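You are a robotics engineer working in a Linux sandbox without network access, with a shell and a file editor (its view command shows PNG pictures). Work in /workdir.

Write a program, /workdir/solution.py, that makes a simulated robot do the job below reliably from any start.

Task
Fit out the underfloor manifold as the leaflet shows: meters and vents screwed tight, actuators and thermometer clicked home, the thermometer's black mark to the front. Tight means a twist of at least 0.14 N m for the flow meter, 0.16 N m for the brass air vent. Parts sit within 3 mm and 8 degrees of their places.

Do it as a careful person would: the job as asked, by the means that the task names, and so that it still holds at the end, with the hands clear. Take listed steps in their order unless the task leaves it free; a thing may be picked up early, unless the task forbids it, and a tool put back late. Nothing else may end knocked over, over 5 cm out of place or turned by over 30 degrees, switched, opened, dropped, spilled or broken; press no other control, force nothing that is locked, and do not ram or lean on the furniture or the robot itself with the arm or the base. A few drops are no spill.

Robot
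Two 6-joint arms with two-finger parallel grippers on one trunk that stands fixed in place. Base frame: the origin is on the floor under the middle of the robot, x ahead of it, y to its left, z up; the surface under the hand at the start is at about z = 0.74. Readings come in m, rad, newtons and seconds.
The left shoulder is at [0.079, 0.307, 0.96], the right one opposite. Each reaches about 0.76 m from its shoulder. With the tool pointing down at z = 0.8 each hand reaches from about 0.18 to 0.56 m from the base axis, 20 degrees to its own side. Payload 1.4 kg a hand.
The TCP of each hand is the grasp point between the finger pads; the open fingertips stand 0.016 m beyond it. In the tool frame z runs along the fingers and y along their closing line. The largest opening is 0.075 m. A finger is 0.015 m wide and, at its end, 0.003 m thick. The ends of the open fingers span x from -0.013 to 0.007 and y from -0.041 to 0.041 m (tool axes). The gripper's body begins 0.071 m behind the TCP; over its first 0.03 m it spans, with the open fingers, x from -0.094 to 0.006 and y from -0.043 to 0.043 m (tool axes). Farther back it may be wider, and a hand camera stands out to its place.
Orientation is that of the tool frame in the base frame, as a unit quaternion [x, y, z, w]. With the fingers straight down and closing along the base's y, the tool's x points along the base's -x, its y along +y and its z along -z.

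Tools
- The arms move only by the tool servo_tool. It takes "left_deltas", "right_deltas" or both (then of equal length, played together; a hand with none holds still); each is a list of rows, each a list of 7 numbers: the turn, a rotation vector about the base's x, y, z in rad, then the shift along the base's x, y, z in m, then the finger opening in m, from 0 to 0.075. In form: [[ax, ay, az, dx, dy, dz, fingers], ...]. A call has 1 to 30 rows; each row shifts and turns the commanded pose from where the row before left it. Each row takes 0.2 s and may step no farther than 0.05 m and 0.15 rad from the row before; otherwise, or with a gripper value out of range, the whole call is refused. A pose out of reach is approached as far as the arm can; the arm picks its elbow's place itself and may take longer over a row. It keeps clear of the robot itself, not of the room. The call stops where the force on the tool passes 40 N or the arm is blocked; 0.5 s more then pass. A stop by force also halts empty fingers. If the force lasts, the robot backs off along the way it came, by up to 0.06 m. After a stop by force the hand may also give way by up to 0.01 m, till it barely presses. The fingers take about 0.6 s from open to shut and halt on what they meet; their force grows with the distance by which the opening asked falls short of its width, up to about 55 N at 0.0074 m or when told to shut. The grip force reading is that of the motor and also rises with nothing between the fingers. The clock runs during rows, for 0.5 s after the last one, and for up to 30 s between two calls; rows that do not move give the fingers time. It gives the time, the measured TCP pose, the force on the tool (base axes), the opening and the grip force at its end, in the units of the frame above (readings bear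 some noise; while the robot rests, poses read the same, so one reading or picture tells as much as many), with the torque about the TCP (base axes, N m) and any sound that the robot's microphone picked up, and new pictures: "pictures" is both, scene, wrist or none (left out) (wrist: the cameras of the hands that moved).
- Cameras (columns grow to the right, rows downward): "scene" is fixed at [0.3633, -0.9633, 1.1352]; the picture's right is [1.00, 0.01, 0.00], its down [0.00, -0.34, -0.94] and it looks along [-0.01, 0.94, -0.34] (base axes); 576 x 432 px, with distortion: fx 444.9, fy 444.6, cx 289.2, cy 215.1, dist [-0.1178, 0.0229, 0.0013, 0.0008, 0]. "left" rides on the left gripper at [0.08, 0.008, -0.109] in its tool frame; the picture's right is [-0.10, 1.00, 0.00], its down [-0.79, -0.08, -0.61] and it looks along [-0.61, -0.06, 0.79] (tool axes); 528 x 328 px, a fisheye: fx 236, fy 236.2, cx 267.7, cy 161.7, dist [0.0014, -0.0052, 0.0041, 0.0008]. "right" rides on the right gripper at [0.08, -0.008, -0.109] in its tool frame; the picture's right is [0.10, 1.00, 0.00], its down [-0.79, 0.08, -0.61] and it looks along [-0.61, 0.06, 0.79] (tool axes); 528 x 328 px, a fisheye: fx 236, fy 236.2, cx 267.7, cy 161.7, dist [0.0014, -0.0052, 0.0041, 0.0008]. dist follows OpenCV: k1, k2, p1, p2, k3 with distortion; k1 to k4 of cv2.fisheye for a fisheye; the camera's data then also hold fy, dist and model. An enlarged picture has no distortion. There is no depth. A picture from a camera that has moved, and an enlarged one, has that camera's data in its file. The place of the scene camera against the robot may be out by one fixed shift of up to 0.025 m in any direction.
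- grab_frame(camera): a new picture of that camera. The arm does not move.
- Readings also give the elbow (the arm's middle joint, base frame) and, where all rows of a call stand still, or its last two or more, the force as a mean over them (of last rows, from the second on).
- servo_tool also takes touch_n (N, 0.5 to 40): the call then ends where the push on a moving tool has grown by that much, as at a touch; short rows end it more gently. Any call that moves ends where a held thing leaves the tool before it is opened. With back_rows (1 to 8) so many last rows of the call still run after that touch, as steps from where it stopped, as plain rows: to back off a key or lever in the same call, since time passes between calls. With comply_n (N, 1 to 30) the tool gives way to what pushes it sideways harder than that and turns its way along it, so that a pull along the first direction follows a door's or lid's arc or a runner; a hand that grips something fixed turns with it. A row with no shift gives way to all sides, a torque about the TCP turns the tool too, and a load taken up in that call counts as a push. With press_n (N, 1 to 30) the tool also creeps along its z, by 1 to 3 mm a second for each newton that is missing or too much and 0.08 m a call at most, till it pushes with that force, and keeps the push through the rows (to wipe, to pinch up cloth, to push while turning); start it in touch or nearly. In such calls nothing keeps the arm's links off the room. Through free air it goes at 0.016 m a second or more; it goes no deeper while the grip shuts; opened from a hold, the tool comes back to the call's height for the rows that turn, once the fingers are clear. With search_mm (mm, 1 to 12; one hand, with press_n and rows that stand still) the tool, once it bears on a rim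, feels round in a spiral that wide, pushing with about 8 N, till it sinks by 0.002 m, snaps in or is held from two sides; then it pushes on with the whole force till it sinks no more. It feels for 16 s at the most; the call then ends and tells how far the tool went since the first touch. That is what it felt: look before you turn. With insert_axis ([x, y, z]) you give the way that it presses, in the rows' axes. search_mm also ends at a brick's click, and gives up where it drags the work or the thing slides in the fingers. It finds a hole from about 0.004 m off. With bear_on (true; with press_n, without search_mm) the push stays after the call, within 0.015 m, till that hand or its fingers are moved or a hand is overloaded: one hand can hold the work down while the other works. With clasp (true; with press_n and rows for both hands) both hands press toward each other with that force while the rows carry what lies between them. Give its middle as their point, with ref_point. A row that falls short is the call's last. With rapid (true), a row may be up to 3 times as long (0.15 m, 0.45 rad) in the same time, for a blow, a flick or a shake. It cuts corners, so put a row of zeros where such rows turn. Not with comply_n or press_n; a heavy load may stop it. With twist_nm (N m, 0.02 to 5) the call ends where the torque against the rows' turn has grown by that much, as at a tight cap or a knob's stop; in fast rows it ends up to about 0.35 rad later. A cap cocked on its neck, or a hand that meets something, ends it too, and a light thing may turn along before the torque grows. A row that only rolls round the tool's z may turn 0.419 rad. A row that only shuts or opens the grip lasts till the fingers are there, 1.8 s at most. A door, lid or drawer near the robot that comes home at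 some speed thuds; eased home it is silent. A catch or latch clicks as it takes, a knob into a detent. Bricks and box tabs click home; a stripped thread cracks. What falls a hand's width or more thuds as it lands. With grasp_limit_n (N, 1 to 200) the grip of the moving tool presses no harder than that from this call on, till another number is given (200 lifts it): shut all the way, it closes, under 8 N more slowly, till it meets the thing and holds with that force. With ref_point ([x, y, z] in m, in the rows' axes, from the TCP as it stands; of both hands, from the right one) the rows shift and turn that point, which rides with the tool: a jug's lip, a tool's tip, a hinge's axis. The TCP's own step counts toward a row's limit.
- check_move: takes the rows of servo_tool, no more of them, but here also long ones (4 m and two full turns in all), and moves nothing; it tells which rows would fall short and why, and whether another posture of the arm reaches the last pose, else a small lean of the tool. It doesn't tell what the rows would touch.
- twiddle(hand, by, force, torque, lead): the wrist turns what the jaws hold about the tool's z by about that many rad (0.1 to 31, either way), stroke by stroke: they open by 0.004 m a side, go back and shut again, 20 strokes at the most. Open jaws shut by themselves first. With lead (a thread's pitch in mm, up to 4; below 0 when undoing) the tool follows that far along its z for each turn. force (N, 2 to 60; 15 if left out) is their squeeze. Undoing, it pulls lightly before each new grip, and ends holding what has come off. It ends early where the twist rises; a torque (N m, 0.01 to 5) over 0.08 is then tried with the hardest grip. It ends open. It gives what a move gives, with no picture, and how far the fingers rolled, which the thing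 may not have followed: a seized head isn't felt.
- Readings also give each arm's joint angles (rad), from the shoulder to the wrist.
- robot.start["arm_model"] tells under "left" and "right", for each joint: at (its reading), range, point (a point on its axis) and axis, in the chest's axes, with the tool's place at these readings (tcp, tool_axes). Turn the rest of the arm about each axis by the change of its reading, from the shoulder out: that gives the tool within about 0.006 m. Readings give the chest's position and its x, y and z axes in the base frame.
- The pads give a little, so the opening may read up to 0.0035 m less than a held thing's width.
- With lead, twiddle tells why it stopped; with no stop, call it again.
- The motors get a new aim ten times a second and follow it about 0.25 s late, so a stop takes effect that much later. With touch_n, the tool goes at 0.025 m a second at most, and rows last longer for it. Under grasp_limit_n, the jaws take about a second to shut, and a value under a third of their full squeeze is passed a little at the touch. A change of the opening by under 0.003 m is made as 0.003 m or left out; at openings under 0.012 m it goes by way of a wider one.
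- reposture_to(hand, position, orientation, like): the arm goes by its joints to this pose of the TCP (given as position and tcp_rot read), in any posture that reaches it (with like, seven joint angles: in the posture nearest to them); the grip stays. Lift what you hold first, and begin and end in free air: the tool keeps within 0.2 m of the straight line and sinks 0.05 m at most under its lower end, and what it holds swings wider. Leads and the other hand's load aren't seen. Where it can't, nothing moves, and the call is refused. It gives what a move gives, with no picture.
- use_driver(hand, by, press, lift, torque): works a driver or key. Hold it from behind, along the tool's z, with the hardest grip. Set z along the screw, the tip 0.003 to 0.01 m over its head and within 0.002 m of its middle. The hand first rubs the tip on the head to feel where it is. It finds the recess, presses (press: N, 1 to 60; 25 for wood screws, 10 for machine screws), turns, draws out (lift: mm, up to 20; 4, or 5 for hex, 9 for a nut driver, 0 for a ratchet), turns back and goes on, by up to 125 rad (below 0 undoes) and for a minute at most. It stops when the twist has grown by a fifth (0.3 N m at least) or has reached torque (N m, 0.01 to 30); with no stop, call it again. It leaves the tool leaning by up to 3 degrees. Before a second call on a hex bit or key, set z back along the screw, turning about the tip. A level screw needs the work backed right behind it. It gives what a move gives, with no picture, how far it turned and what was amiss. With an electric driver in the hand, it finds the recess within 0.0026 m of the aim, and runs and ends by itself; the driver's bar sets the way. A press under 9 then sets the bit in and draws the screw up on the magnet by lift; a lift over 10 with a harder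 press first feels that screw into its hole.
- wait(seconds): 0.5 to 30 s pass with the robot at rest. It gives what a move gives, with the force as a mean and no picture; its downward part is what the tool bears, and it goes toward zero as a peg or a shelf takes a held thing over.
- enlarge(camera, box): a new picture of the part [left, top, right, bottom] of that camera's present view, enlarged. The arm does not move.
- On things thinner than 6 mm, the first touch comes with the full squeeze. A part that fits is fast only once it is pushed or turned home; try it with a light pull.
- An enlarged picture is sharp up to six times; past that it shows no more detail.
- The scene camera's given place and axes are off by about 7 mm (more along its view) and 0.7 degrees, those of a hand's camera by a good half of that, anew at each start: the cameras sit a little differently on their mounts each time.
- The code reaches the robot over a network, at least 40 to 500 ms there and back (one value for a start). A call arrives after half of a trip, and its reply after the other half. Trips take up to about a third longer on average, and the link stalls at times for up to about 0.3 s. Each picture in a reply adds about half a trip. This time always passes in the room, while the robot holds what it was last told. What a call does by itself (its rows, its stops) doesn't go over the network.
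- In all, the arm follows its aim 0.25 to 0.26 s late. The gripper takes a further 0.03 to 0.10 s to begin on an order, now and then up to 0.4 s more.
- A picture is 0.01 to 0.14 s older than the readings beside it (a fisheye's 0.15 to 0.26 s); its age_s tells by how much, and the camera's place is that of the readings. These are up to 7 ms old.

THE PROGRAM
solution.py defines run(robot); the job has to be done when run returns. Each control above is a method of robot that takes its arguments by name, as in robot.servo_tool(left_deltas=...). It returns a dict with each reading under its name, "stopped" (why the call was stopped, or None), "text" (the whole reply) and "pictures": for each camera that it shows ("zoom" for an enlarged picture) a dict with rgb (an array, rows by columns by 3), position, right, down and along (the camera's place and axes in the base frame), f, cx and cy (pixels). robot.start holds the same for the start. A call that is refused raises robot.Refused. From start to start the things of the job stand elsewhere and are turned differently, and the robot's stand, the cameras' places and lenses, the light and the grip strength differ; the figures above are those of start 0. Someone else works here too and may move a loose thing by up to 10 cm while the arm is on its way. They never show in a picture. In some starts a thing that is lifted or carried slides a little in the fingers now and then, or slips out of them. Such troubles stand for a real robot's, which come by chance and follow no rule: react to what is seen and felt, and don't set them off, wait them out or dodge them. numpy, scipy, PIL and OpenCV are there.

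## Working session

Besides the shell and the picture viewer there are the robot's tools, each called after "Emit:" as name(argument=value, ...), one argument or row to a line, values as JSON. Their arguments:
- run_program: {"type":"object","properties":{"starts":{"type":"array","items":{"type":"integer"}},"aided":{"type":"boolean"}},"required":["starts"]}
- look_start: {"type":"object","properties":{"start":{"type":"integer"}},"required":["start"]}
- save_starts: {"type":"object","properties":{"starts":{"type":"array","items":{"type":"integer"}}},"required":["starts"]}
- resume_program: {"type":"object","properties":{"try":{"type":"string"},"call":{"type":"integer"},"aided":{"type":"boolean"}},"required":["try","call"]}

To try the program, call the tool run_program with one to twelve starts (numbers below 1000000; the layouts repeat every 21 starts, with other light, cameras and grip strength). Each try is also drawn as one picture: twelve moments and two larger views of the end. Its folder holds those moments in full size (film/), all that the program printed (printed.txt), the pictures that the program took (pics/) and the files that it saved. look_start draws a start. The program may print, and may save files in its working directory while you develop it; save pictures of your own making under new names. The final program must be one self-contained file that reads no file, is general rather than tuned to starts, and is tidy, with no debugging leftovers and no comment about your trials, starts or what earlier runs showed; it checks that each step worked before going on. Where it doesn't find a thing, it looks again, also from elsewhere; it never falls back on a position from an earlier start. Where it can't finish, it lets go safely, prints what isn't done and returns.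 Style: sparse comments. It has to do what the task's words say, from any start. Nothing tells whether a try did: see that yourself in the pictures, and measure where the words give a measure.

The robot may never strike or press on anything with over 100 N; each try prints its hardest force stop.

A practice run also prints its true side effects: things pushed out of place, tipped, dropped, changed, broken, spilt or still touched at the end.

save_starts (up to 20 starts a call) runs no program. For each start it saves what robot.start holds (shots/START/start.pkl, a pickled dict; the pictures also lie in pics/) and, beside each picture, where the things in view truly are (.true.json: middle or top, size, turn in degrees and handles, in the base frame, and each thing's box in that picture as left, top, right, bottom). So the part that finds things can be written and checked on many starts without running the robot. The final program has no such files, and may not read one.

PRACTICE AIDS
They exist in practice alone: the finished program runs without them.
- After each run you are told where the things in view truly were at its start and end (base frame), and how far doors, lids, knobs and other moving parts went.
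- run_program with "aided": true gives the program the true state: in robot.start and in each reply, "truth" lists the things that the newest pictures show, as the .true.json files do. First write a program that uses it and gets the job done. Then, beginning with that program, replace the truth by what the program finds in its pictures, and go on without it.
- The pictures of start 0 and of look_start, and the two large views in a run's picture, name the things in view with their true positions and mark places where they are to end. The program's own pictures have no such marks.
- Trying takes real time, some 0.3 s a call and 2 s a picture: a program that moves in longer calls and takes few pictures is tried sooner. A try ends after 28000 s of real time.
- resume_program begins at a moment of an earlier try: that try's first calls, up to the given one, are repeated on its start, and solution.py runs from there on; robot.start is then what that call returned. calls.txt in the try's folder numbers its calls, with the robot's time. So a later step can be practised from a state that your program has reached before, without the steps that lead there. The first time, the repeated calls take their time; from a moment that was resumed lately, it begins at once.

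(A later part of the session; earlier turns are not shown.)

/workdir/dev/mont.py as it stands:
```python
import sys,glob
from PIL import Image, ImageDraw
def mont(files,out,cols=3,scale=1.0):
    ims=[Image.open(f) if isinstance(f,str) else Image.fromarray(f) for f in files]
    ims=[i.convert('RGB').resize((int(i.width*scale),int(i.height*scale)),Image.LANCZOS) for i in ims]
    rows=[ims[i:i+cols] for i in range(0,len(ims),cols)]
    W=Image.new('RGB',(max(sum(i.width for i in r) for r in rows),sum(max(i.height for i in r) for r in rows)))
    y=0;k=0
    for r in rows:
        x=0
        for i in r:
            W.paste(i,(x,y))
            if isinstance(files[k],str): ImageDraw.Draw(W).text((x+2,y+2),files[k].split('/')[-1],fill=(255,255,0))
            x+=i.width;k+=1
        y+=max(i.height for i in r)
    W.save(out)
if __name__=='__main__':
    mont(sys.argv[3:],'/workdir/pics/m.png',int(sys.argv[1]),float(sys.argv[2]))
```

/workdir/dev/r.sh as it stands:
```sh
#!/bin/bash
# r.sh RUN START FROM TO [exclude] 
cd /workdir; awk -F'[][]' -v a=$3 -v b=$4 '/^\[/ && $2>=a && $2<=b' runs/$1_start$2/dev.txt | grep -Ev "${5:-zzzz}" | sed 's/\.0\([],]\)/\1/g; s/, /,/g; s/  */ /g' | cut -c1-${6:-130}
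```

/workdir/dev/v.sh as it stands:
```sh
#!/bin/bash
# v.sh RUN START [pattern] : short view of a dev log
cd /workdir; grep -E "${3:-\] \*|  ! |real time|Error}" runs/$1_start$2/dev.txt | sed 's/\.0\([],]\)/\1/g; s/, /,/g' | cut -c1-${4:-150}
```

Emit:
run_program(
  starts=[1,3],
  aided=true,
)

```text
start 1: the program ran to its end; ended at 5298 s after 4275 calls; force stops 0; side effects: ufh head0 was dropped, not set down; ufh meter3 was dropped, not set down; ufh head1 was dropped, not set down; ufh vent1 was dropped, not set down; ufh meter1 was dropped, not set down; picture: runs/018_start1/film.png
truly, at the start (base frame, m): underfloor manifold middle [0.541, 0.026, 0.8], turned -92.0 degrees; red locking collar middle [0.349, 0.094, 0.749], turned -87.0 degrees; red locking collar middle [0.384, 0.001, 0.749], turned -7.0 degrees; red locking collar middle [0.327, -0.051, 0.749], turned -128.0 degrees; red locking collar middle [0.355, 0.15, 0.749], turned 30.0 degrees; grey adapter ring middle [0.47, -0.397, 0.747], turned 145.0 degrees; grey adapter ring middle [0.403, -0.138, 0.747], turned 179.0 degrees; grey adapter ring middle [0.607, -0.403, 0.747], turned -89.0 degrees; grey adapter ring middle [0.413, -0.236, 0.747], turned 73.0 degrees; flow meter middle [0.401, 0.444, 0.787], turned -74.0 degrees; flow meter middle [0.459, 0.461, 0.787], turned -74.0 degrees; flow meter middle [0.417, 0.391, 0.787], turned -74.0 degrees; flow meter middle [0.474, 0.408, 0.787], turned -74.0 degrees; brass air vent middle [0.438, 0.337, 0.784], turned -74.0 degrees; brass air vent middle [0.505, 0.356, 0.784], turned -74.0 degrees; dial thermometer middle [0.545, 0.45, 0.761], turned -74.0 degrees
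truly, at the end (base frame, m): underfloor manifold middle [0.437, 0.05, 0.8], turned -90.0 degrees; red locking collar middle [0.454, -0.251, 0.753], turned 34.0 degrees; red locking collar middle [0.485, 0.133, 0.875], turned 36.0 degrees; red locking collar middle [0.486, 0.023, 0.875], turned -146.0 degrees; red locking collar middle [0.485, 0.078, 0.875], turned -2.0 degrees; grey adapter ring middle [0.388, 0.077, 0.83], turned -145.0 degrees; grey adapter ring middle [0.388, 0.131, 0.83], turned -145.0 degrees; grey adapter ring middle [0.389, 0.021, 0.83], turned -94.0 degrees; grey adapter ring middle [0.39, -0.033, 0.83], turned -127.0 degrees; flow meter middle [0.485, 0.133, 0.875], turned -120.0 degrees; flow meter middle [0.485, 0.078, 0.875], turned -106.0 degrees; flow meter middle [0.485, 0.023, 0.875], turned 21.0 degrees; brass air vent middle [0.39, -0.097, 0.847], turned -134.0 degrees; brass air vent middle [0.432, -0.057, 0.776], turned -140.0 degrees; dial thermometer middle [0.574, 0.25, 0.756], turned -90.0 degrees; white actuator middle [0.39, -0.033, 0.864], turned 162.0 degrees
failed [3, 5, 9, 10]

start 3: the program ran to its end; ended at 5287 s after 3842 calls; force stops 0; side effects: ufh meter1 was dropped, not set down; ufh vent1 was dropped, not set down; ufh head2 was dropped, not set down; ufh vent0 was dropped, not set down; ufh head1 was dropped, not set down; picture: runs/018_start3/film.png
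truly, at the start (base frame, m): underfloor manifold middle [0.494, 0.077, 0.8], turned -94.0 degrees; red locking collar middle [0.262, 0.199, 0.749], turned 17.0 degrees; red locking collar middle [0.289, -0.091, 0.749], turned -67.0 degrees; red locking collar middle [0.316, 0.072, 0.749], turned -144.0 degrees; red locking collar middle [0.336, 0.21, 0.749], turned 166.0 degrees; grey adapter ring middle [0.312, -0.39, 0.747], turned 171.0 degrees; grey adapter ring middle [0.327, -0.032, 0.747], turned -102.0 degrees; grey adapter ring middle [0.464, -0.312, 0.747], turned -46.0 degrees; grey adapter ring middle [0.568, -0.387, 0.747], turned -91.0 degrees; flow meter middle [0.27, 0.465, 0.787], turned -55.0 degrees; flow meter middle [0.32, 0.5, 0.787], turned -55.0 degrees; flow meter middle [0.302, 0.42, 0.787], turned -55.0 degrees; flow meter middle [0.351, 0.455, 0.787], turned -55.0 degrees; brass air vent middle [0.339, 0.376, 0.784], turned -55.0 degrees; brass air vent middle [0.397, 0.416, 0.784], turned -55.0 degrees; dial thermometer middle [0.405, 0.517, 0.761], turned -55.0 degrees
truly, at the end (base frame, m): underfloor manifold middle [0.441, 0.057, 0.8], turned -95.0 degrees; red locking collar middle [0.497, 0.134, 0.875], turned 73.0 degrees; red locking collar middle [0.433, 0.001, 0.767], turned -42.0 degrees; red locking collar middle [0.492, 0.08, 0.875], turned -150.0 degrees; red locking collar middle [0.486, 0.025, 0.875], turned 155.0 degrees; grey adapter ring middle [0.39, 0.033, 0.83], turned -119.0 degrees; grey adapter ring middle [0.4, 0.144, 0.83], turned -68.0 degrees; grey adapter ring middle [0.396, 0.088, 0.83], turned -120.0 degrees; flow meter middle [0.496, 0.135, 0.875], turned -115.0 degrees; flow meter middle [0.486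, 0.025, 0.875], turned 130.0 degrees; flow meter middle [0.491, 0.08, 0.875], turned -109.0 degrees; flow meter middle [0.414, 0.487, 0.773], turned -64.0 degrees; brass air vent middle [0.438, 0.286, 0.755], turned -76.0 degrees; brass air vent middle [0.38, -0.084, 0.847], turned -136.0 degrees; dial thermometer middle [0.501, 0.19, 0.859], turned -95.0 degrees; white actuator middle [0.401, 0.143, 0.864], turned -89.0 degrees
failed [3, 5, 9, 14, 18]
```

```bash
cd /workdir && dev/v.sh 018 1 '\* (DROP|TRUTH|FAILED|TROUBLE|DONE)|real time|Error' 110 | awk '{k=$0; sub(/^\[[0-9]+\] /,"",k); if(k==p){n++}else{if(n)print "   x" n+1; n=0; print}; p=k}'
```

```text
[254] * DROP flow meter row 6 of 17 at [502,320,937]
[256] * TRUTH [[401,444,787],[495,383,795],[417,391,787],[474,408,787],[545,450,761]]
[258] * TROUBLE the flow meter slipped out of the fingers
[378] * DONE flow meter [-82,48] t=462 cpu=64
[394] * DROP flow meter row 8 of 19 at [510,227,969]
[396] * TRUTH [[495,383,795],[417,391,787],[741,268,751],[545,450,761]]
[398] * TROUBLE the flow meter slipped out of the fingers
[506] * DONE flow meter [-28,48] t=650 cpu=81
[523] * DROP flow meter row 11 of 19 at [497,77,960]
[525] * TRUTH [[574,331,751],[741,268,751],[545,450,761]]
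[527] * TROUBLE the flow meter slipped out of the fingers
[539] * TROUBLE there is no way to get at the flow meter
[590] * TROUBLE the flow meter has moved
[705] * DONE flow meter [28,48] t=946 cpu=111
[705] * TROUBLE there is no way to get at the flow meter
   x12
[1429] * FAILED 3 flow meter
[1444] * DROP air vent row 18 of 24 at [389,-98,925]
[1446] * TRUTH [[438,337,784],[432,-57,776]]
[1448] * TROUBLE the air vent slipped out of the fingers
[1555] * DONE air vent [146,-48] t=2021 cpu=414
[1555] * TROUBLE there is no way to get at the air vent
   x12
[2362] * FAILED 5 air vent
[2379] * DROP locking collar row 1 of 25 at [352,677,873]
[2381] * TRUTH [[339,-299,749],[350,680,749],[370,-463,749],[400,571,749]]
[2383] * TROUBLE the locking collar slipped out of the fingers
[2446] * DONE locking collar [-82,48] t=3058 cpu=717
[2462] * DROP locking collar row 3 of 23 at [406,575,944]
[2464] * TRUTH [[339,-299,749],[370,-463,749],[436,629,749]]
[2466] * TROUBLE the locking collar slipped out of the fingers
[2531] * DONE locking collar [-28,48] t=3151 cpu=732
[2547] * DROP locking collar row 11 of 18 at [488,-57,951]
[2549] * TRUTH [[449,-247,753],[370,-463,749]]
[2551] * TROUBLE the locking collar slipped out of the fingers
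[2618] * DONE locking collar [28,48] t=3255 cpu=752
[2635] * DROP thermometer row 8 of 12 at [480,188,896]
[2637] * TRUTH [[574,250,756]]
[2639] * TROUBLE the thermometer slipped out of the fingers
[2793] * TROUBLE no thermometer is to be found
[2817] * TROUBLE the thermometer has moved
[2953] * TROUBLE no thermometer is to be found
[2999] * TROUBLE there is no way to get at the thermometer
   x6
[3188] * TROUBLE the thermometer has moved
[3329] * TROUBLE no thermometer is to be found
[3329] * FAILED 10 thermometer
[3345] * TROUBLE the fingers did not close on the part as expected
[3390] * DROP adapter ring row 4 of 20 at [399,-201,935]
[3392] * TRUTH [[470,-397,747],[370,-374,747],[607,-403,747],[438,-223,747]]
[3394] * TROUBLE the adapter ring slipped out of the fingers
[3457] * DONE adapter ring [-82,-48] t=4187 cpu=1136
[3477] * DROP adapter ring row 6 of 24 at [503,-300,950]
[3479] * TRUTH [[504,-328,747],[607,-403,747],[438,-223,747]]
[3481] * TROUBLE the adapter ring slipped out of the fingers
[3540] * DONE adapter ring [-28,-48] t=4293 cpu=1169
[3557] * DROP adapter ring row 14 of 22 at [448,-28,917]
[3559] * TRUTH [[555,-160,747],[438,-223,747]]
[3561] * TROUBLE the adapter ring slipped out of the fingers
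[3625] * DONE adapter ring [28,-48] t=4399 cpu=1201
[3625] * TROUBLE there is no way to get at the adapter ring
   x3
[3691] * DROP adapter ring row 7 of 21 at [415,-145,917]
[3693] * TRUTH [[378,-215,747]]
[3695] * TROUBLE the adapter ring slipped out of the fingers
[3750] * DONE adapter ring [82,-48] t=4633 cpu=1396
[3766] * DROP actuator row 5 of 21 at [507,-166,980]
[3768] * TRUTH []
[3770] * TROUBLE the actuator slipped out of the fingers
[3844] * DONE actuator [-82,-48] t=4743 cpu=1421
[3861] * DROP actuator row 18 of 28 at [433,17,965]
[3863] * TRUTH []
[3865] * TROUBLE the actuator slipped out of the fingers
[3983] * DONE actuator [-28,-48] t=4913 cpu=1445
[4000] * DROP actuator row 3 of 14 at [474,-261,861]
[4002] * TRUTH []
[4004] * TROUBLE the actuator slipped out of the fingers
[4075] * DONE actuator [28,-48] t=5028 cpu=1463
[4080] * TROUBLE the actuator is hard to get at
[4168] * DROP actuator row 9 of 27 at [559,-192,813]
[4170] * TRUTH []
[4172] * TROUBLE the actuator slipped out of the fingers
[4274] * DONE actuator [82,-48] t=5291 cpu=1524
[4275] real time 6086 cpu 1524 mem 188
```

```bash
cd /workdir && cat > dev/w.sh <<'E'
#!/bin/bash
cd /workdir; dev/v.sh $1 $2 "${3:-\* (DROP|TRUTH|FAILED|TROUBLE)|real time|Error}" ${4:-110} | awk '{k=$0; sub(/^\[[0-9]+\] /,"",k); if(k==p){n++}else{if(n)print "   x" n+1; n=0; print}; p=k}' | grep -v "slipped out" | sed 's/ \* / /'
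E
chmod +x dev/w.sh; dev/w.sh 018 3
```

```text
[147] TROUBLE the actuator has moved
[194] DROP flow meter row 12 of 19 at [499,195,939]
[196] TRUTH [[270,465,787],[502,328,751],[302,420,787],[351,455,787],[405,517,761]]
[325] DROP flow meter row 2 of 21 at [351,457,947]
[327] TRUTH [[502,328,751],[302,420,787],[414,487,773],[405,517,761]]
[474] DROP flow meter row 3 of 18 at [483,323,839]
[476] TRUTH [[507,348,751],[414,487,773],[405,517,761]]
[490] TROUBLE the left arm was held up on its way
   x3
[640] TROUBLE there is no way to get at the flow meter
   x12
[1317] FAILED 3 flow meter
[1333] DROP air vent row 5 of 25 at [440,343,980]
[1335] TRUTH [[339,376,784],[418,408,792]]
[1450] DROP air vent row 4 of 23 at [396,334,965]
[1452] TRUTH [[438,286,755]]
[1469] TROUBLE there is no way to get at the air vent
   x11
[2096] FAILED 5 air vent
[2112] DROP locking collar row 9 of 15 at [504,177,949]
[2114] TRUTH [[262,199,749],[289,-91,749],[371,-480,749],[539,537,753]]
[2191] DROP locking collar row 10 of 16 at [468,46,950]
[2193] TRUTH [[433,1,767],[371,-480,749],[539,537,753]]
[2274] TROUBLE the locking collar sits awkwardly in the fingers
[2280] DROP locking collar row 4 of 9 at [427,472,978]
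[2282] TRUTH [[533,476,753]]
[2389] DROP thermometer row 1 of 14 at [445,468,842]
[2391] TRUTH [[406,517,761]]
[2484] TROUBLE there is no way to get at the thermometer
   x6
[2786] TROUBLE the thermometer does not sit right
[2878] DROP adapter ring row 1 of 14 at [272,69,869]
[2880] TRUTH [[312,-390,747],[264,70,747],[464,-312,747],[568,-387,747]]
[2952] DROP adapter ring row 7 of 25 at [573,-254,947]
[2954] TRUTH [[312,-390,747],[464,-312,747],[560,-323,747]]
[3026] DROP adapter ring row 8 of 24 at [472,-182,920]
[3028] TRUTH [[312,-390,747],[650,-173,747]]
[3086] TROUBLE the adapter ring has moved
[3123] DROP adapter ring row 7 of 15 at [494,-50,886]
[3125] TRUTH [[545,-67,747]]
[3151] TROUBLE the adapter ring is not where it was
[3174] TROUBLE there is no way to get at the adapter ring
   x8
[3275] TROUBLE the adapter ring has moved
[3275] FAILED 14 adapter ring
[3291] DROP actuator row 8 of 20 at [449,-64,961]
[3293] TRUTH [[450,-199,765]]
[3386] DROP actuator row 4 of 20 at [481,-220,962]
[3388] TRUTH []
[3497] TROUBLE there is no way to get at the actuator
   x6
[3662] TROUBLE the fingers met something on their way down
[3687] TROUBLE there is no way to get at the actuator
[3724] DROP actuator row 2 of 16 at [660,-213,816]
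[3726] TRUTH []
[3842] real time 5629 cpu 1250 mem 187
```

View /workdir/runs/018_start1/film.png

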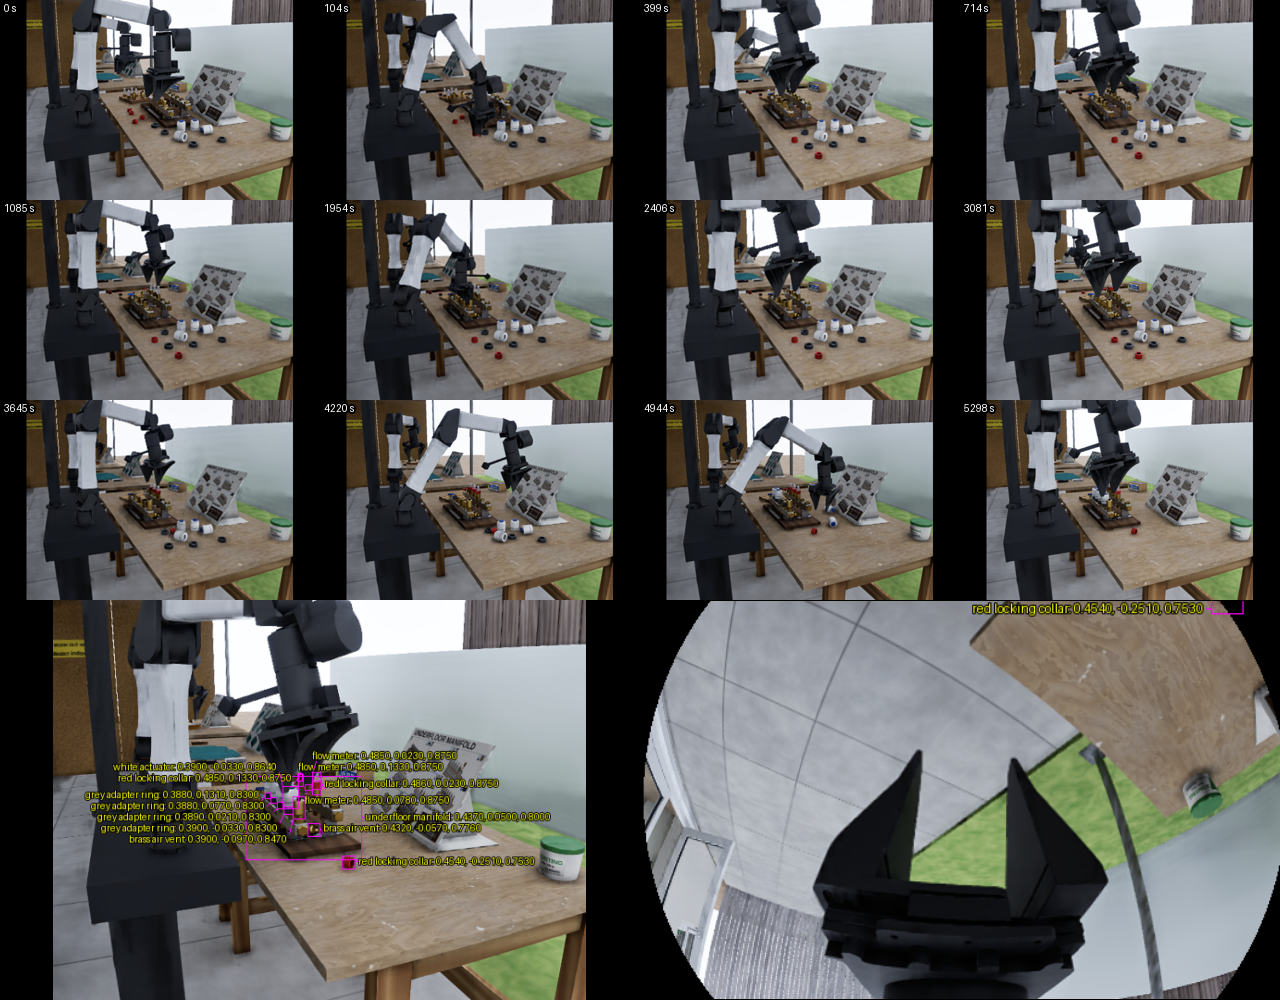

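```bash
cd /workdir && dev/r.sh 018 1 2637 3010 | grep -E "thermo|scene" | cut -c1-110 | head -40; echo; dev/r.sh 018 3 2391 2800 | grep -E "thermo|scene|dial|sight" | cut -c1-110 | awk 'NR<8 || NR>30' | head -50
```

```text
[2638] scene#1145
[2639] * TROUBLE the thermometer slipped out of the fingers
[2646] hunt#1147 thermometer s=0.22 c=0.67 n=244 at [558,253,736] tilt 50
[2647] hunt#1148 thermometer s=0.45 c=0.67 n=215 at [729,116,760] tilt 100
[2652] hunt#1151 thermometer s=0.19 c=0.80 n=143 at [587,214,758] tilt 91
[2653] hunt#1152 thermometer s=0.46 c=0.67 n=143 at [291,696,761] tilt 91
[2654] hunt#1153 thermometer s=0.07 c=0.67 n=258 at [371,727,760] tilt 90
[2655] hunt#1154 thermometer s=0.11 c=0.67 n=265 at [526,724,760] tilt 90
[2660] hunt#1157 thermometer s=0.21 c=0.67 n=272 at [592,240,753] tilt 89
[2661] hunt#1158 thermometer s=0.47 c=0.67 n=208 at [750,110,759] tilt 98
[2662] hunt#1159 thermometer s=0.25 c=0.67 n=258 at [731,-13,742] tilt 50
[2663] hunt#1160 thermometer s=0.11 c=0.67 n=262 at [570,708,742] tilt 51
[2673] hunt#1167 thermometer s=0.46 c=0.67 n=257 at [504,-240,763] tilt 90
[2674] hunt#1168 thermometer s=0.22 c=0.80 n=140 at [664,14,743] tilt 49
[2675] hunt#1169 thermometer s=0.69 c=0.67 n=108 at [713,-273,760] tilt 89
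[2676] hunt#1170 thermometer s=0.53 c=0.67 n=235 at [701,-12,738] tilt 45
[2677] hunt#1171 thermometer s=0.26 c=0.67 n=274 at [712,-161,769] tilt 88
[2678] hunt#1172 thermometer s=0.09 c=0.69 n=209 at [410,-574,741] tilt 50
[2684] hunt#1176 thermometer s=0.49 c=0.67 n=256 at [575,-229,761] tilt 90
[2685] hunt#1177 thermometer s=0.52 c=0.50 n=142 at [751,154,743] tilt 50
[2686] hunt#1178 thermometer s=0.18 c=0.56 n=170 at [463,-379,741] tilt 51
[2687] hunt#1179 thermometer s=0.47 c=0.67 n=219 at [739,1,758] tilt 83
[2695] hunt#1185 thermometer s=0.34 c=0.75 n=165 at [624,-296,740] tilt 53
[2696] hunt#1186 thermometer s=0.18 c=0.91 n=157 at [546,-284,742] tilt 50
[2701] hunt#1189 thermometer s=0.24 c=0.67 n=237 at [571,-237,741] tilt 51
[2710] hunt#1196 thermometer s=0.21 c=0.83 n=151 at [593,-286,761] tilt 91
[2711] hunt#1197 thermometer s=0.38 c=0.00 n=26 at [516,-242,742] tilt 50
[2714] hunt#1199 thermometer s=0.59 c=0.67 n=237 at [679,120,742] tilt 53
[2715] hunt#1200 thermometer s=0.65 c=0.67 n=249 at [671,-20,742] tilt 53
[2721] hunt#1204 thermometer s=0.29 c=0.67 n=226 at [641,-326,761] tilt 93
[2722] hunt#1205 thermometer s=0.42 c=0.00 n=19 at [496,-208,741] tilt 50
[2730] hunt#1211 thermometer s=0.69 c=0.67 n=235 at [467,-365,761] tilt 95
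[2731] hunt#1212 thermometer s=0.28 c=0.00 n=25 at [509,-241,740] tilt 50
[2732] hunt#1213 thermometer s=0.00 c=0.00 n=0 at [569,-220,742] tilt 50
[2738] hunt#1216 thermometer s=0.22 c=0.71 n=207 at [588,249,732] tilt 50
[2739] hunt#1217 thermometer s=0.08 c=0.67 n=188 at [354,657,742] tilt 50
[2740] hunt#1218 thermometer s=0.54 c=0.67 n=234 at [445,713,741] tilt 51
[2744] hunt#1221 thermometer s=0.24 c=0.61 n=277 at [587,251,735] tilt 49
[2745] hunt#1222 thermometer s=0.25 c=0.67 n=233 at [698,141,760] tilt 94
[2746] hunt#1223 thermometer s=0.24 c=0.67 n=261 at [731,-1,745] tilt 49

[2392] scene#887
[2393] * TROUBLE the thermometer slipped out of the fingers
[2400] hunt#889 thermometer s=0.31 c=0.78 n=259 at [387,527,761] tilt 48
[2401] hunt#890 thermometer s=0.50 c=0.67 n=199 at [699,224,760] tilt 96
[2402] hunt#891 thermometer s=0.38 c=0.44 n=228 at [688,190,742] tilt 49
[2403] hunt#892 thermometer s=0.26 c=0.82 n=115 at [636,137,742] tilt 49
[2408] hunt#895 thermometer s=0.36 c=0.61 n=190 at [386,512,764] tilt 53
[2484] * TROUBLE there is no way to get at the thermometer
[2491] hunt#948 thermometer s=0.38 c=0.33 n=228 at [688,198,766] tilt 90
[2492] hunt#949 thermometer s=0.42 c=0.44 n=247 at [695,159,751] tilt 51
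[2496] hunt#951 thermometer s=0.31 c=0.67 n=210 at [695,233,760] tilt 97
[2501] hunt#954 thermometer s=0.30 c=0.59 n=152 at [682,231,741] tilt 50
[2502] hunt#955 thermometer s=0.56 c=0.67 n=220 at [696,94,762] tilt 96
[2502] * TROUBLE there is no way to get at the thermometer
[2507] hunt#957 thermometer s=0.60 c=0.67 n=233 at [713,294,759] tilt 85
[2511] hunt#959 thermometer s=0.20 c=0.80 n=160 at [692,243,758] tilt 90
[2512] hunt#960 thermometer s=0.33 c=0.67 n=165 at [723,228,759] tilt 96
[2513] hunt#961 thermometer s=0.27 c=0.67 n=208 at [677,98,760] tilt 93
[2518] hunt#964 thermometer s=0.42 c=0.50 n=246 at [695,159,751] tilt 51
[2519] hunt#965 thermometer s=0.19 c=0.67 n=275 at [680,230,763] tilt 90
[2519] * TROUBLE there is no way to get at the thermometer
[2525] hunt#968 thermometer s=0.21 c=0.67 n=258 at [672,232,762] tilt 91
[2526] hunt#969 thermometer s=0.41 c=0.67 n=219 at [698,190,765] tilt 95
[2530] hunt#971 thermometer s=0.35 c=0.67 n=247 at [672,240,759] tilt 92
[2531] hunt#972 thermometer s=0.38 c=0.83 n=259 at [405,539,754] tilt 49
[2532] hunt#973 thermometer s=0.27 c=0.67 n=218 at [719,169,740] tilt 51
[2537] hunt#976 thermometer s=0.36 c=0.78 n=238 at [425,536,777] tilt 92
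[2538] hunt#977 thermometer s=0.61 c=0.67 n=228 at [709,294,759] tilt 85
[2544] hunt#980 thermometer s=0.48 c=0.67 n=215 at [729,-176,760] tilt 87
[2545] hunt#981 thermometer s=0.21 c=0.67 n=272 at [719,-36,763] tilt 88
[2550] hunt#984 thermometer s=0.55 c=0.67 n=138 at [687,132,742] tilt 49
[2557] hunt#989 thermometer s=0.45 c=0.00 n=17 at [463,-295,760] tilt 90
[2561] hunt#991 thermometer s=0.53 c=0.67 n=237 at [835,-430,760] tilt 94
[2567] hunt#995 thermometer s=0.35 c=0.67 n=218 at [680,146,742] tilt 56
[2568] hunt#996 thermometer s=0.51 c=0.67 n=232 at [714,-97,759] tilt 99
[2569] hunt#997 thermometer s=0.62 c=0.67 n=243 at [655,32,739] tilt 48
[2570] hunt#998 thermometer s=0.62 c=0.67 n=243 at [657,70,733] tilt 48
[2584] hunt#1005 thermometer s=0.46 c=0.67 n=237 at [733,-187,744] tilt 51
[2585] hunt#1006 thermometer s=0.45 c=0.56 n=173 at [828,-427,759] tilt 91
[2586] hunt#1007 thermometer s=0.51 c=0.00 n=34 at [493,-228,759] tilt 90
[2591] hunt#1009 thermometer s=0.32 c=0.72 n=259 at [403,528,765] tilt 49
[2592] hunt#1010 thermometer s=0.63 c=0.67 n=231 at [690,294,760] tilt 85
[2596] hunt#1012 thermometer s=0.53 c=0.67 n=251 at [679,228,758] tilt 98
[2597] hunt#1013 thermometer s=0.30 c=0.67 n=208 at [687,89,759] tilt 94
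[2598] hunt#1014 thermometer s=0.64 c=0.67 n=235 at [654,49,739] tilt 48
[2603] hunt#1017 thermometer s=0.21 c=0.67 n=258 at [685,227,761] tilt 91
[2604] hunt#1018 thermometer s=0.44 c=0.67 n=221 at [702,185,765] tilt 95
[2609] hunt#1021 thermometer s=0.48 c=0.33 n=192 at [424,-47,782] tilt 89
[2610] hunt#1022 thermometer s=0.28 c=0.56 n=253 at [681,144,739] tilt 47
[2611] hunt#1023 thermometer s=0.61 c=0.67 n=251 at [654,61,740] tilt 55
```

```bash
cd /workdir && python dev/mont.py 3 0.55 runs/018_start1/dbg/{1145,1147,1157,1216,1200}.jpg runs/018_start3/dbg/0889.jpg; cat src/30_vision.py
```

```text
# ---------------------------------------------------------------- pictures and model fitting

def camera_pose(data):
    return pose(data["position"], rot(unrot(np.array([data[k] for k in ("right", "down", "along")]).T)))


class Picture:
    def __init__(self, data, camera, cast=(1, 1, 1)):
        self.rgb, self.camera, self.cast = data["rgb"], camera, np.array(cast)
        self.f = np.array([data["f"], data.get("fy", data["f"])])
        self.fisheye = np.array(data["dist"]) if data.get("model") == "fisheye" else None
        self.centre = np.array([data["cx"], data["cy"]]) - 0.5 * (self.fisheye is not None)
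        self.size = np.array(self.rgb.shape[1::-1])
        self.soft = 1.0 if self.fisheye is not None else 1.6
        self.border = np.ones(self.rgb.shape[:2], np.uint8)
        self.border[4:-4, 4:-4] = 0
        if self.fisheye is not None:
            rows, columns = np.indices(self.border.shape)
            self.border[np.hypot(columns - self.centre[0], rows - self.centre[1]) > 1.08 * self.f[0]] = 1
        self.blind, self.jaws, self.cache = self.border.copy(), None, {}

    @property
    def eye(self):
        return self.camera[:3, 3]

    @cached_property
    def channels(self):
        """Brightness, yellowness and redness, with the camera's cast and exposure evened out."""
        usual = np.median(np.r_[self.rgb[::4, ::4, 1][self.blind[::4, ::4] == 0], 125])
        gain = self.cast * np.clip(125 / (usual + 1), 0.75, 1.5)
        r, g, b = cv2.split(cv2.GaussianBlur(self.rgb * gain.astype(np.float32), (0, 0), 0.65 * self.soft))
        return cv2.merge([0.3 * r + 0.59 * g + 0.11 * b, (r + g) / 2 - b, r - g])

    @cached_property
    def tints(self):
        light, yellow, red = cv2.split(self.channels)
        a, b = red / (light + 30), (yellow - red / 2) / (light + 30)
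        neutral, warm = (a + b < 0.14) & (a + b > -0.3), (a + b > 0.16) & (a < 0.36) & (b < 0.32)
        return {"white": neutral & (light > 90), "grey": neutral & (light < 135), "blue": a + b < -0.3,
                "red": (a > 0.5) & (b < 0.22), "brass": (b > 0.2) & (b > 1.6 * a) | (b > 0.32),
                "brown": warm & (light < 85) & (a > 0.17), "pine": warm & (light > 70) & (a + b > 0.37), "wood": warm & (light > 62) & (a > 0.04)}

    def tint(self, name, grow=0):
        if (name, grow) not in self.cache:
            mask = (self.tints[name] & (self.blind == 0)).astype(np.uint8)
            self.cache[name, grow] = cv2.dilate(mask, np.ones((2 * grow + 1,) * 2, np.uint8))
        return self.cache[name, grow]

    def project(self, points):
        p = (points - self.eye) @ self.camera[:3, :3]
        if self.fisheye is None:
            return p[..., :2] / np.maximum(p[..., 2:], 1e-4) * self.f + self.centre
        r = np.maximum(norm(p[..., :2]), 1e-12)
        angle = np.arctan2(r, p[..., 2])
        bent = angle * np.polyval([*self.fisheye[::-1], 1], angle ** 2)
        return p[..., :2] * (bent / r)[..., None] * self.f + self.centre

    def at_height(self, pixels, z):
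        """The points at this height that the pixels show."""
        p = (np.asarray(pixels, float) - self.centre) / self.f
        depth = np.ones_like(p[..., :1])
        if self.fisheye is not None:
            angle = bent = np.maximum(norm(p), 1e-9)[..., None]
            for _ in range(3):
                angle = bent / np.polyval([*self.fisheye[::-1], 1], angle ** 2)
            p, depth = p * np.sin(angle) / bent, np.cos(angle)
        rays = np.concatenate([p, depth], -1) @ self.camera[:3, :3].T
        return self.eye + rays * (z - self.eye[2]) / np.minimum(rays[..., 2:], -1e-3)

    def at(self, image, pixels):
        p = np.clip(np.rint(pixels), 0, self.size - 1).astype(int)
        return image[p[..., 1], p[..., 0]]

    def mask_hand(self, tool, gap, margin):
        self.jaws = inv(tool), gap / 2 + MM
        finger = np.vstack([*FINGER_OUTLINE, (-70, 3, -36), (-100, 3, -44), (-60, 30, -62), (4, 28, -58), (4, 26, -46)])
        finger = finger * MM + (0, gap / 2, 0)
        palm = np.array([(-100, 60, 10), (-100, -60, 10), (0, -70, -72), (20, -60, -125), (20, 60, -125), (0, 70, -72)]) * MM
        for corners in (finger, finger * (1, -1, 1), palm):
            rim = np.vstack([np.linspace(a, b, 6) for a, b in zip(corners, np.roll(corners, -1, 0))])
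            pixels = np.clip(self.project(carry(tool, rim)), -9999, 9999).astype(np.int32)
            cv2.fillPoly(self.blind, [pixels], 1)
            cv2.polylines(self.blind, [pixels], True, 1, int(2 * margin * self.f[0] / 0.14) + 2)

    def sees(self, points, others=(), body=None):
        pixels = self.project(points)
        seen = self.at(self.blind, pixels) == 0
        if self.jaws:
            between = (np.abs(carry(self.jaws[0], points)) < (0.04, self.jaws[1], 0.045)).all(-1)
            seen |= between & (self.at(self.border, pixels) == 0)
        for other in ([body] if body else []) + [o for o in others if o is not body]:
            seen[seen] = ~other.hides(points[seen], self.eye, -0.4 * MM if other is body else 0.8 * MM)
        return seen

    def edge_distances(self):
        """Distance to the nearest edge in eighths of a pixel, for each of eight edge directions."""
        if "edges" not in self.cache:
            gx, gy = (cv2.Sobel(self.channels, cv2.CV_32F, i, 1 - i) for i in (1, 0))
            angle = np.arctan2(2 * (gx * gy).sum(2), (gx * gx - gy * gy).sum(2)) / 2
            size = np.sqrt((gx * gx + gy * gy).sum(2)) * self.soft
            edges = cv2.Canny((size * np.cos(angle)).astype(np.int16), (size * np.sin(angle)).astype(np.int16),
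                              35, 70, L2gradient=True) > 0
            self.cache["edges"] = []
            for k in range(8):
                free = np.ones(edges.shape, np.uint8)
                free[edges] = np.cos(2 * angle[edges] - k * np.pi / 4) < 0.68
                self.cache["edges"].append(cv2.convertScaleAbs(cv2.distanceTransform(free, cv2.DIST_L2, 3).clip(0, 99), alpha=8))
        return self.cache["edges"]

    def closeness(self, blur):
        if blur not in self.cache:
            bell = (120 * np.exp(-0.5 * (np.arange(256) / 8 / blur) ** 2)).astype(np.uint8)
            maps, width = [cv2.LUT(d, bell) for d in self.edge_distances()], int(10 * blur) | 1
            maps = [cv2.addWeighted(m, 1, cv2.blur(m, (width, width)), -0.6, 0, dtype=cv2.CV_8S) for m in maps]
            self.cache[blur] = np.array(maps) * (self.blind == 0)
        return self.cache[blur]

    def edge_offsets(self, pixels, normals, stripes, reach):
        """Places and weights of the strongest edges (or dark stripes) along each normal."""
        steps = span(reach + 1, 0.5)
        along = normals[:, ::-1] * (1, -1)
        profile = 0
        for k in (-1, 0, 1):
            p = ((pixels + k * along)[:, None] + steps[:, None] * normals[:, None]).astype(np.float32)
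            profile = profile + cv2.remap(self.channels, p[..., 0], p[..., 1], cv2.INTER_CUBIC,
                                          borderMode=cv2.BORDER_REPLICATE) / 3
        strength = norm(np.gradient(profile, 0.5, axis=1))
        grey = np.pad(profile[stripes, :, 0], ((0, 0), (5, 5)), "edge")
        strength[stripes] = (grey[:, :-10] + grey[:, 10:]) / 2 - grey[:, 5:-5]
        a, b, c = strength[:, :-2], strength[:, 1:-1], strength[:, 2:]
        peaks = np.where((b > a) & (b >= c) & (b > 2.5), b, 0)
        places = steps[1:-1] + np.clip(0.25 * (a - c) / np.minimum(a - 2 * b + c, -1e-6), -1, 1)
        best = np.argsort(-peaks, 1)[:, :4]
        peaks = np.take_along_axis(peaks, best, 1)
        return np.take_along_axis(places, best, 1), peaks / (peaks + 8 / self.soft)


def seen_edges(body, picture, others):
    """Points, tangent steps and stripe flags of the body's edges that the picture should show."""
    rows = body.shape.edges_from(carry(inv(body.pose), picture.eye))
    points = carry(body.pose, rows[:, :3])
    seen = picture.sees(points, others, body)
    return points[seen], rows[seen, 3:6] @ body.pose[:3, :3].T, rows[seen, 6] > 0


def match_scores(body, picture, others, poses, blur, most=150):
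    """How well the body's edges lie on the picture's at each of the poses, which are near its own."""
    points, steps, _ = seen_edges(body, picture, others)
    if len(points) < 10:
        return np.zeros(len(poses))
    lengths = np.cumsum(np.minimum(norm(picture.project(points + steps) - picture.project(points)), 3 * blur))
    chosen = np.unique(np.searchsorted(lengths, np.linspace(0, lengths[-1], most, endpoint=False)))
    points, steps = points[chosen], steps[chosen]
    way = np.rint(heading(picture.project(points + 0.1 * steps) - picture.project(points)) / (np.pi / 8) + 4).astype(int) % 8
    p = np.clip(np.rint(picture.project(carry(poses @ inv(body.pose), points))), 0, picture.size - 1).astype(int)
    return picture.closeness(blur)[way, p[..., 1], p[..., 0]].mean(1) / 120


TRUST = 0.15  # the errors of neighbouring edge points are far from independent


@dataclass
class Fit:
    pose: np.ndarray
    score: float = 0.0
    count: int = 0
    information: np.ndarray = None
    pull: np.ndarray = None
    surprise: float = 0.0
    colour: float = 0.0


def edge_terms(body, picture, others, width):
    points, steps, stripes = seen_edges(body, picture, others)
    if len(points) < 3:
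        return None
    pixels = picture.project(points)
    slopes = np.stack([picture.project(points + 1e-5 * axis) - pixels for axis in (X, Y, Z)], 2) / 1e-5
    along = (slopes @ steps[..., None])[..., 0]
    normals = unit(along)[:, ::-1] * (1, -1)
    gradient = (normals[:, None] @ slopes)[:, 0]
    places, weights = picture.edge_offsets(pixels, normals, stripes, 2.5 * width)
    jacobian = np.c_[np.cross(points - body.pose[:3, 3], gradient), gradient]
    return jacobian / width, places / width, weights, np.minimum(1, norm(along) / 3)


def fit(body, pictures, others, spread, start=None, widths=(2.5, 1.6, 1.1, 0.8)):
    """Pulls the body's edges onto the pictures'. The columns of spread are the twists by which its pose may be off."""
    trial = Body(body.shape, body.pose if start is None else start)
    others = [o for o in others if o is not body]
    prior = np.linalg.inv(spread @ spread.T + 1e-10 * np.eye(6))
    for width in widths:
        terms = [t for t in (edge_terms(trial, p, others, width * p.soft) for p in pictures) if t]
        if not terms:
            return Fit(trial.pose)
        J, places, strengths, shares = (np.concatenate(t) for t in zip(*terms))
        off, step, each = twist_between(body.pose, trial.pose), np.zeros(6), np.arange(len(J))
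        for _ in range(8):
            misses = places - (J @ step)[:, None]
            weights = strengths * np.exp(-0.5 * misses ** 2)
            best = weights.argmax(1)
            weights = weights[each, best] * shares
            information, pull = (J.T * weights) @ J, (J.T * weights) @ misses[each, best]
            change = np.linalg.solve(TRUST * information + prior, TRUST * pull - prior @ (off + step))
            step += change
        trial.pose = nudged(trial.pose, step)
    return Fit(trial.pose, weights.sum() / shares.sum(), int(shares.sum()), TRUST * information,
               TRUST * (pull - information @ change), (off + step) @ prior @ (off + step))


def search(body, pictures, others, spread, starts=3, count=1500):
    """Like fit, where the pose may be off by many pixels: samples poses, coarse to fine, and fits the best few."""
    picture, random = pictures[0], np.random.default_rng(0)
    points = seen_edges(body, picture, others)[0]
    if len(points) < 10:
        return Fit(body.pose)
    moves = (picture.project(carry(nudged(body.pose, 0.01 * spread.T), points)) - picture.project(points)) / 0.01
    ways, sizes, _ = np.linalg.svd(moves.reshape(len(moves), -1) / np.sqrt(len(points)), full_matrices=False)
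    ways, sizes = ways.T @ spread.T, sizes + 1e-6
    samples = random.normal(0, 1.3, (2 * count, len(sizes)))
    blurs = [b for b in (9, 6, 4, 2.5) if np.prod(np.maximum(1, 3.5 * sizes / b)) > count / 4]
    for blur in blurs + [2.5, 1.5]:
        scores = match_scores(body, picture, others, nudged(body.pose, samples @ ways), blur)
        order, best = np.argsort(0.002 * norm(samples) ** 2 - scores)[:400], []
        while len(order) and len(best) < 20:
            best.append(samples[order[0]])
            order = order[norm((samples[order] - best[-1]) * sizes) > 1.5 * blur]
        samples = np.repeat(best, count // len(best), 0)
        samples = np.r_[best, samples + random.normal(0, np.minimum(0.6, 0.6 * blur / sizes), samples.shape)]
    trials = [fit(body, pictures, others, spread, nudged(body.pose, z @ ways)) for z in [0 * sizes] + best[:starts]]
    return max(trials, key=lambda trial: trial.score - 0.002 * trial.surprise)


def leeway(turn=(0, 0, 0), shift=(0, 0, 0), axes=np.eye(3)):
    """A spread for fit, from degrees about and millimetres along the given axes."""
    return np.kron(np.eye(2), axes) * np.r_[np.multiply(turn, DEG), np.multiply(shift, MM)]


RIGID = leeway()
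```

View /workdir/pics/m.png

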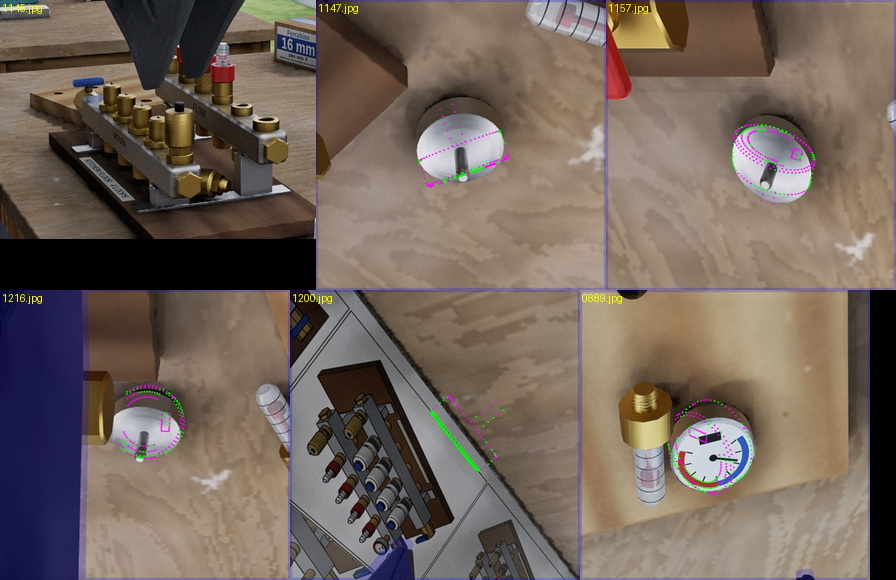

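```bash
cd /workdir && cp -r src src_v1 && head -16 src/10_geometry.py && grep -A8 "^def attitude\|^def circle" src/10_geometry.py | grep -v '^$' && cat dev/off.py | cut -c1-200 && cat dev/replay.py | cut -c1-200
```

```text
"""Fits out the underfloor manifold: meters, vents, collars, thermometer, rings, actuators."""
import copy
import itertools
import re
from dataclasses import dataclass, replace
from functools import cached_property

import cv2
import numpy as np
from scipy.spatial.transform import Rotation

MM = 0.001
DEG = np.pi / 180
TABLE = 0.74
X, Y, Z = np.eye(3)

def circle(radius, count):
    angles = np.arange(count) * 2 * np.pi / count
    return radius * np.c_[np.cos(angles), np.sin(angles), 0 * angles]
def attitude(yaw, lean):
    """Tool axes with a level closing line, the fingers leaning from straight down toward yaw."""
    return about(Z, yaw) @ about(Y, np.pi - lean)
# ---------------------------------------------------------------- arm kinematics
JOINT_LOW = np.array([-2.5, -1.535, 0.4, -1.535, -1.535, -2.059])
JOINT_HIGH = np.array([2.5, 2.059, 3.054, 1.535, 1.535, 2.059])
exec(open('/workdir/dev/ld.py').read())
exec(open('/workdir/dev/trace.py').read())
class Fake: pass
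def world(s):
    R=Fake();R.start=pickle.load(open('/workdir/shots/%d/start.pkl'%s,'rb'));F=Fitter(R);b=F.bench;seen={}
    for f in glob.glob('/workdir/shots/%d/pics/*true.json'%s):
        for t in json.load(open(f))['things']: seen[t['name'],tuple(t['centre'])]=t
    for t in seen.values():
        c=np.array(t['centre']);n=t['name']
        if 'manifold' in n: b.manifold=Body(MANIFOLD,pose((*c[:2],TABLE),about(Z,t['yaw']*DEG)));F.calibration.move_manifold(b.manifold.pose,0,0)
        elif 'rack' in n: b.rack=Body(RACK,pose((*c[:2],TABLE),about(Z,t['yaw']*DEG)))
        for sh in (COLLAR,RING,ACTUATOR):
            if sh.name in n: b.parts.append(Body(sh,shifted(sh.resting(t.get('tilt',0)*DEG*(t.get('tilt',0)>45),t['yaw']*DEG),(*c[:2],TABLE))))
    m=np.mean([t['centre'] for t in seen.values() if 'flow' in t['name']],0);th=np.mean([t['centre'] for t in seen.values() if 'thermo' in t['name']],0)
    Rr=about(Z,heading(th-m)-heading(np.array([7.5,110])));b.rack=Body(RACK,pose((*(m-Rr@(-.0275,-.045,0))[:2],TABLE),Rr))
    for sh,o in RACK_HOLES: b.parts.append(Body(sh,b.rack.pose@pose(o)));b.parts[-1].attach(b.rack)
    c=b.CELLS;b.depths=np.minimum(np.minimum(c[...,0]-.22,.8-c[...,0]),.6-np.abs(c[...,1]))
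    return F
"""replay(run) -> namespace of that run's solution, and a function go(until) that replays its log."""
import resource;resource.setrlimit(resource.RLIMIT_DATA,(2500<<20,2500<<20))
import os,sys,pickle,time
sys.path.insert(0,'/workdir/dev')
from mont import mont
class Halt(BaseException): pass
def load(run):
    global RUN
    RUN='/workdir/runs/'+run
    d='/tmp/rp_'+run;os.makedirs(d,exist_ok=True);os.chdir(d);open('dev.txt','w')
    exec(compile(open(RUN+'/solution.py').read(),RUN+'/solution.py','exec'),globals())
    DBG['save']=False
class Rep:
    class Refused(Exception): pass
    def __init__(s,until):
        s.log=readlog(RUN+'/log.pkl');s.start=next(s.log)[2];s.until=until
    def __getattr__(s,name):
        def call(**k):
            if DBG['calls']>=s.until: raise Halt
            n,kk,r=next(s.log);DBG['calls']+=1
            assert n==name,(DBG['calls'],n,name)
            return r
        return call
def go(until):
    global F,R,FRAMES
    R=Rep(until);F=Fitter(R)
    try: F.work()
    except Halt as h:
        FRAMES={};tb=h.__traceback__
        while tb: FRAMES[tb.tb_frame.f_code.co_name]=tb.tb_frame.f_locals;tb=tb.tb_next
    return F
```

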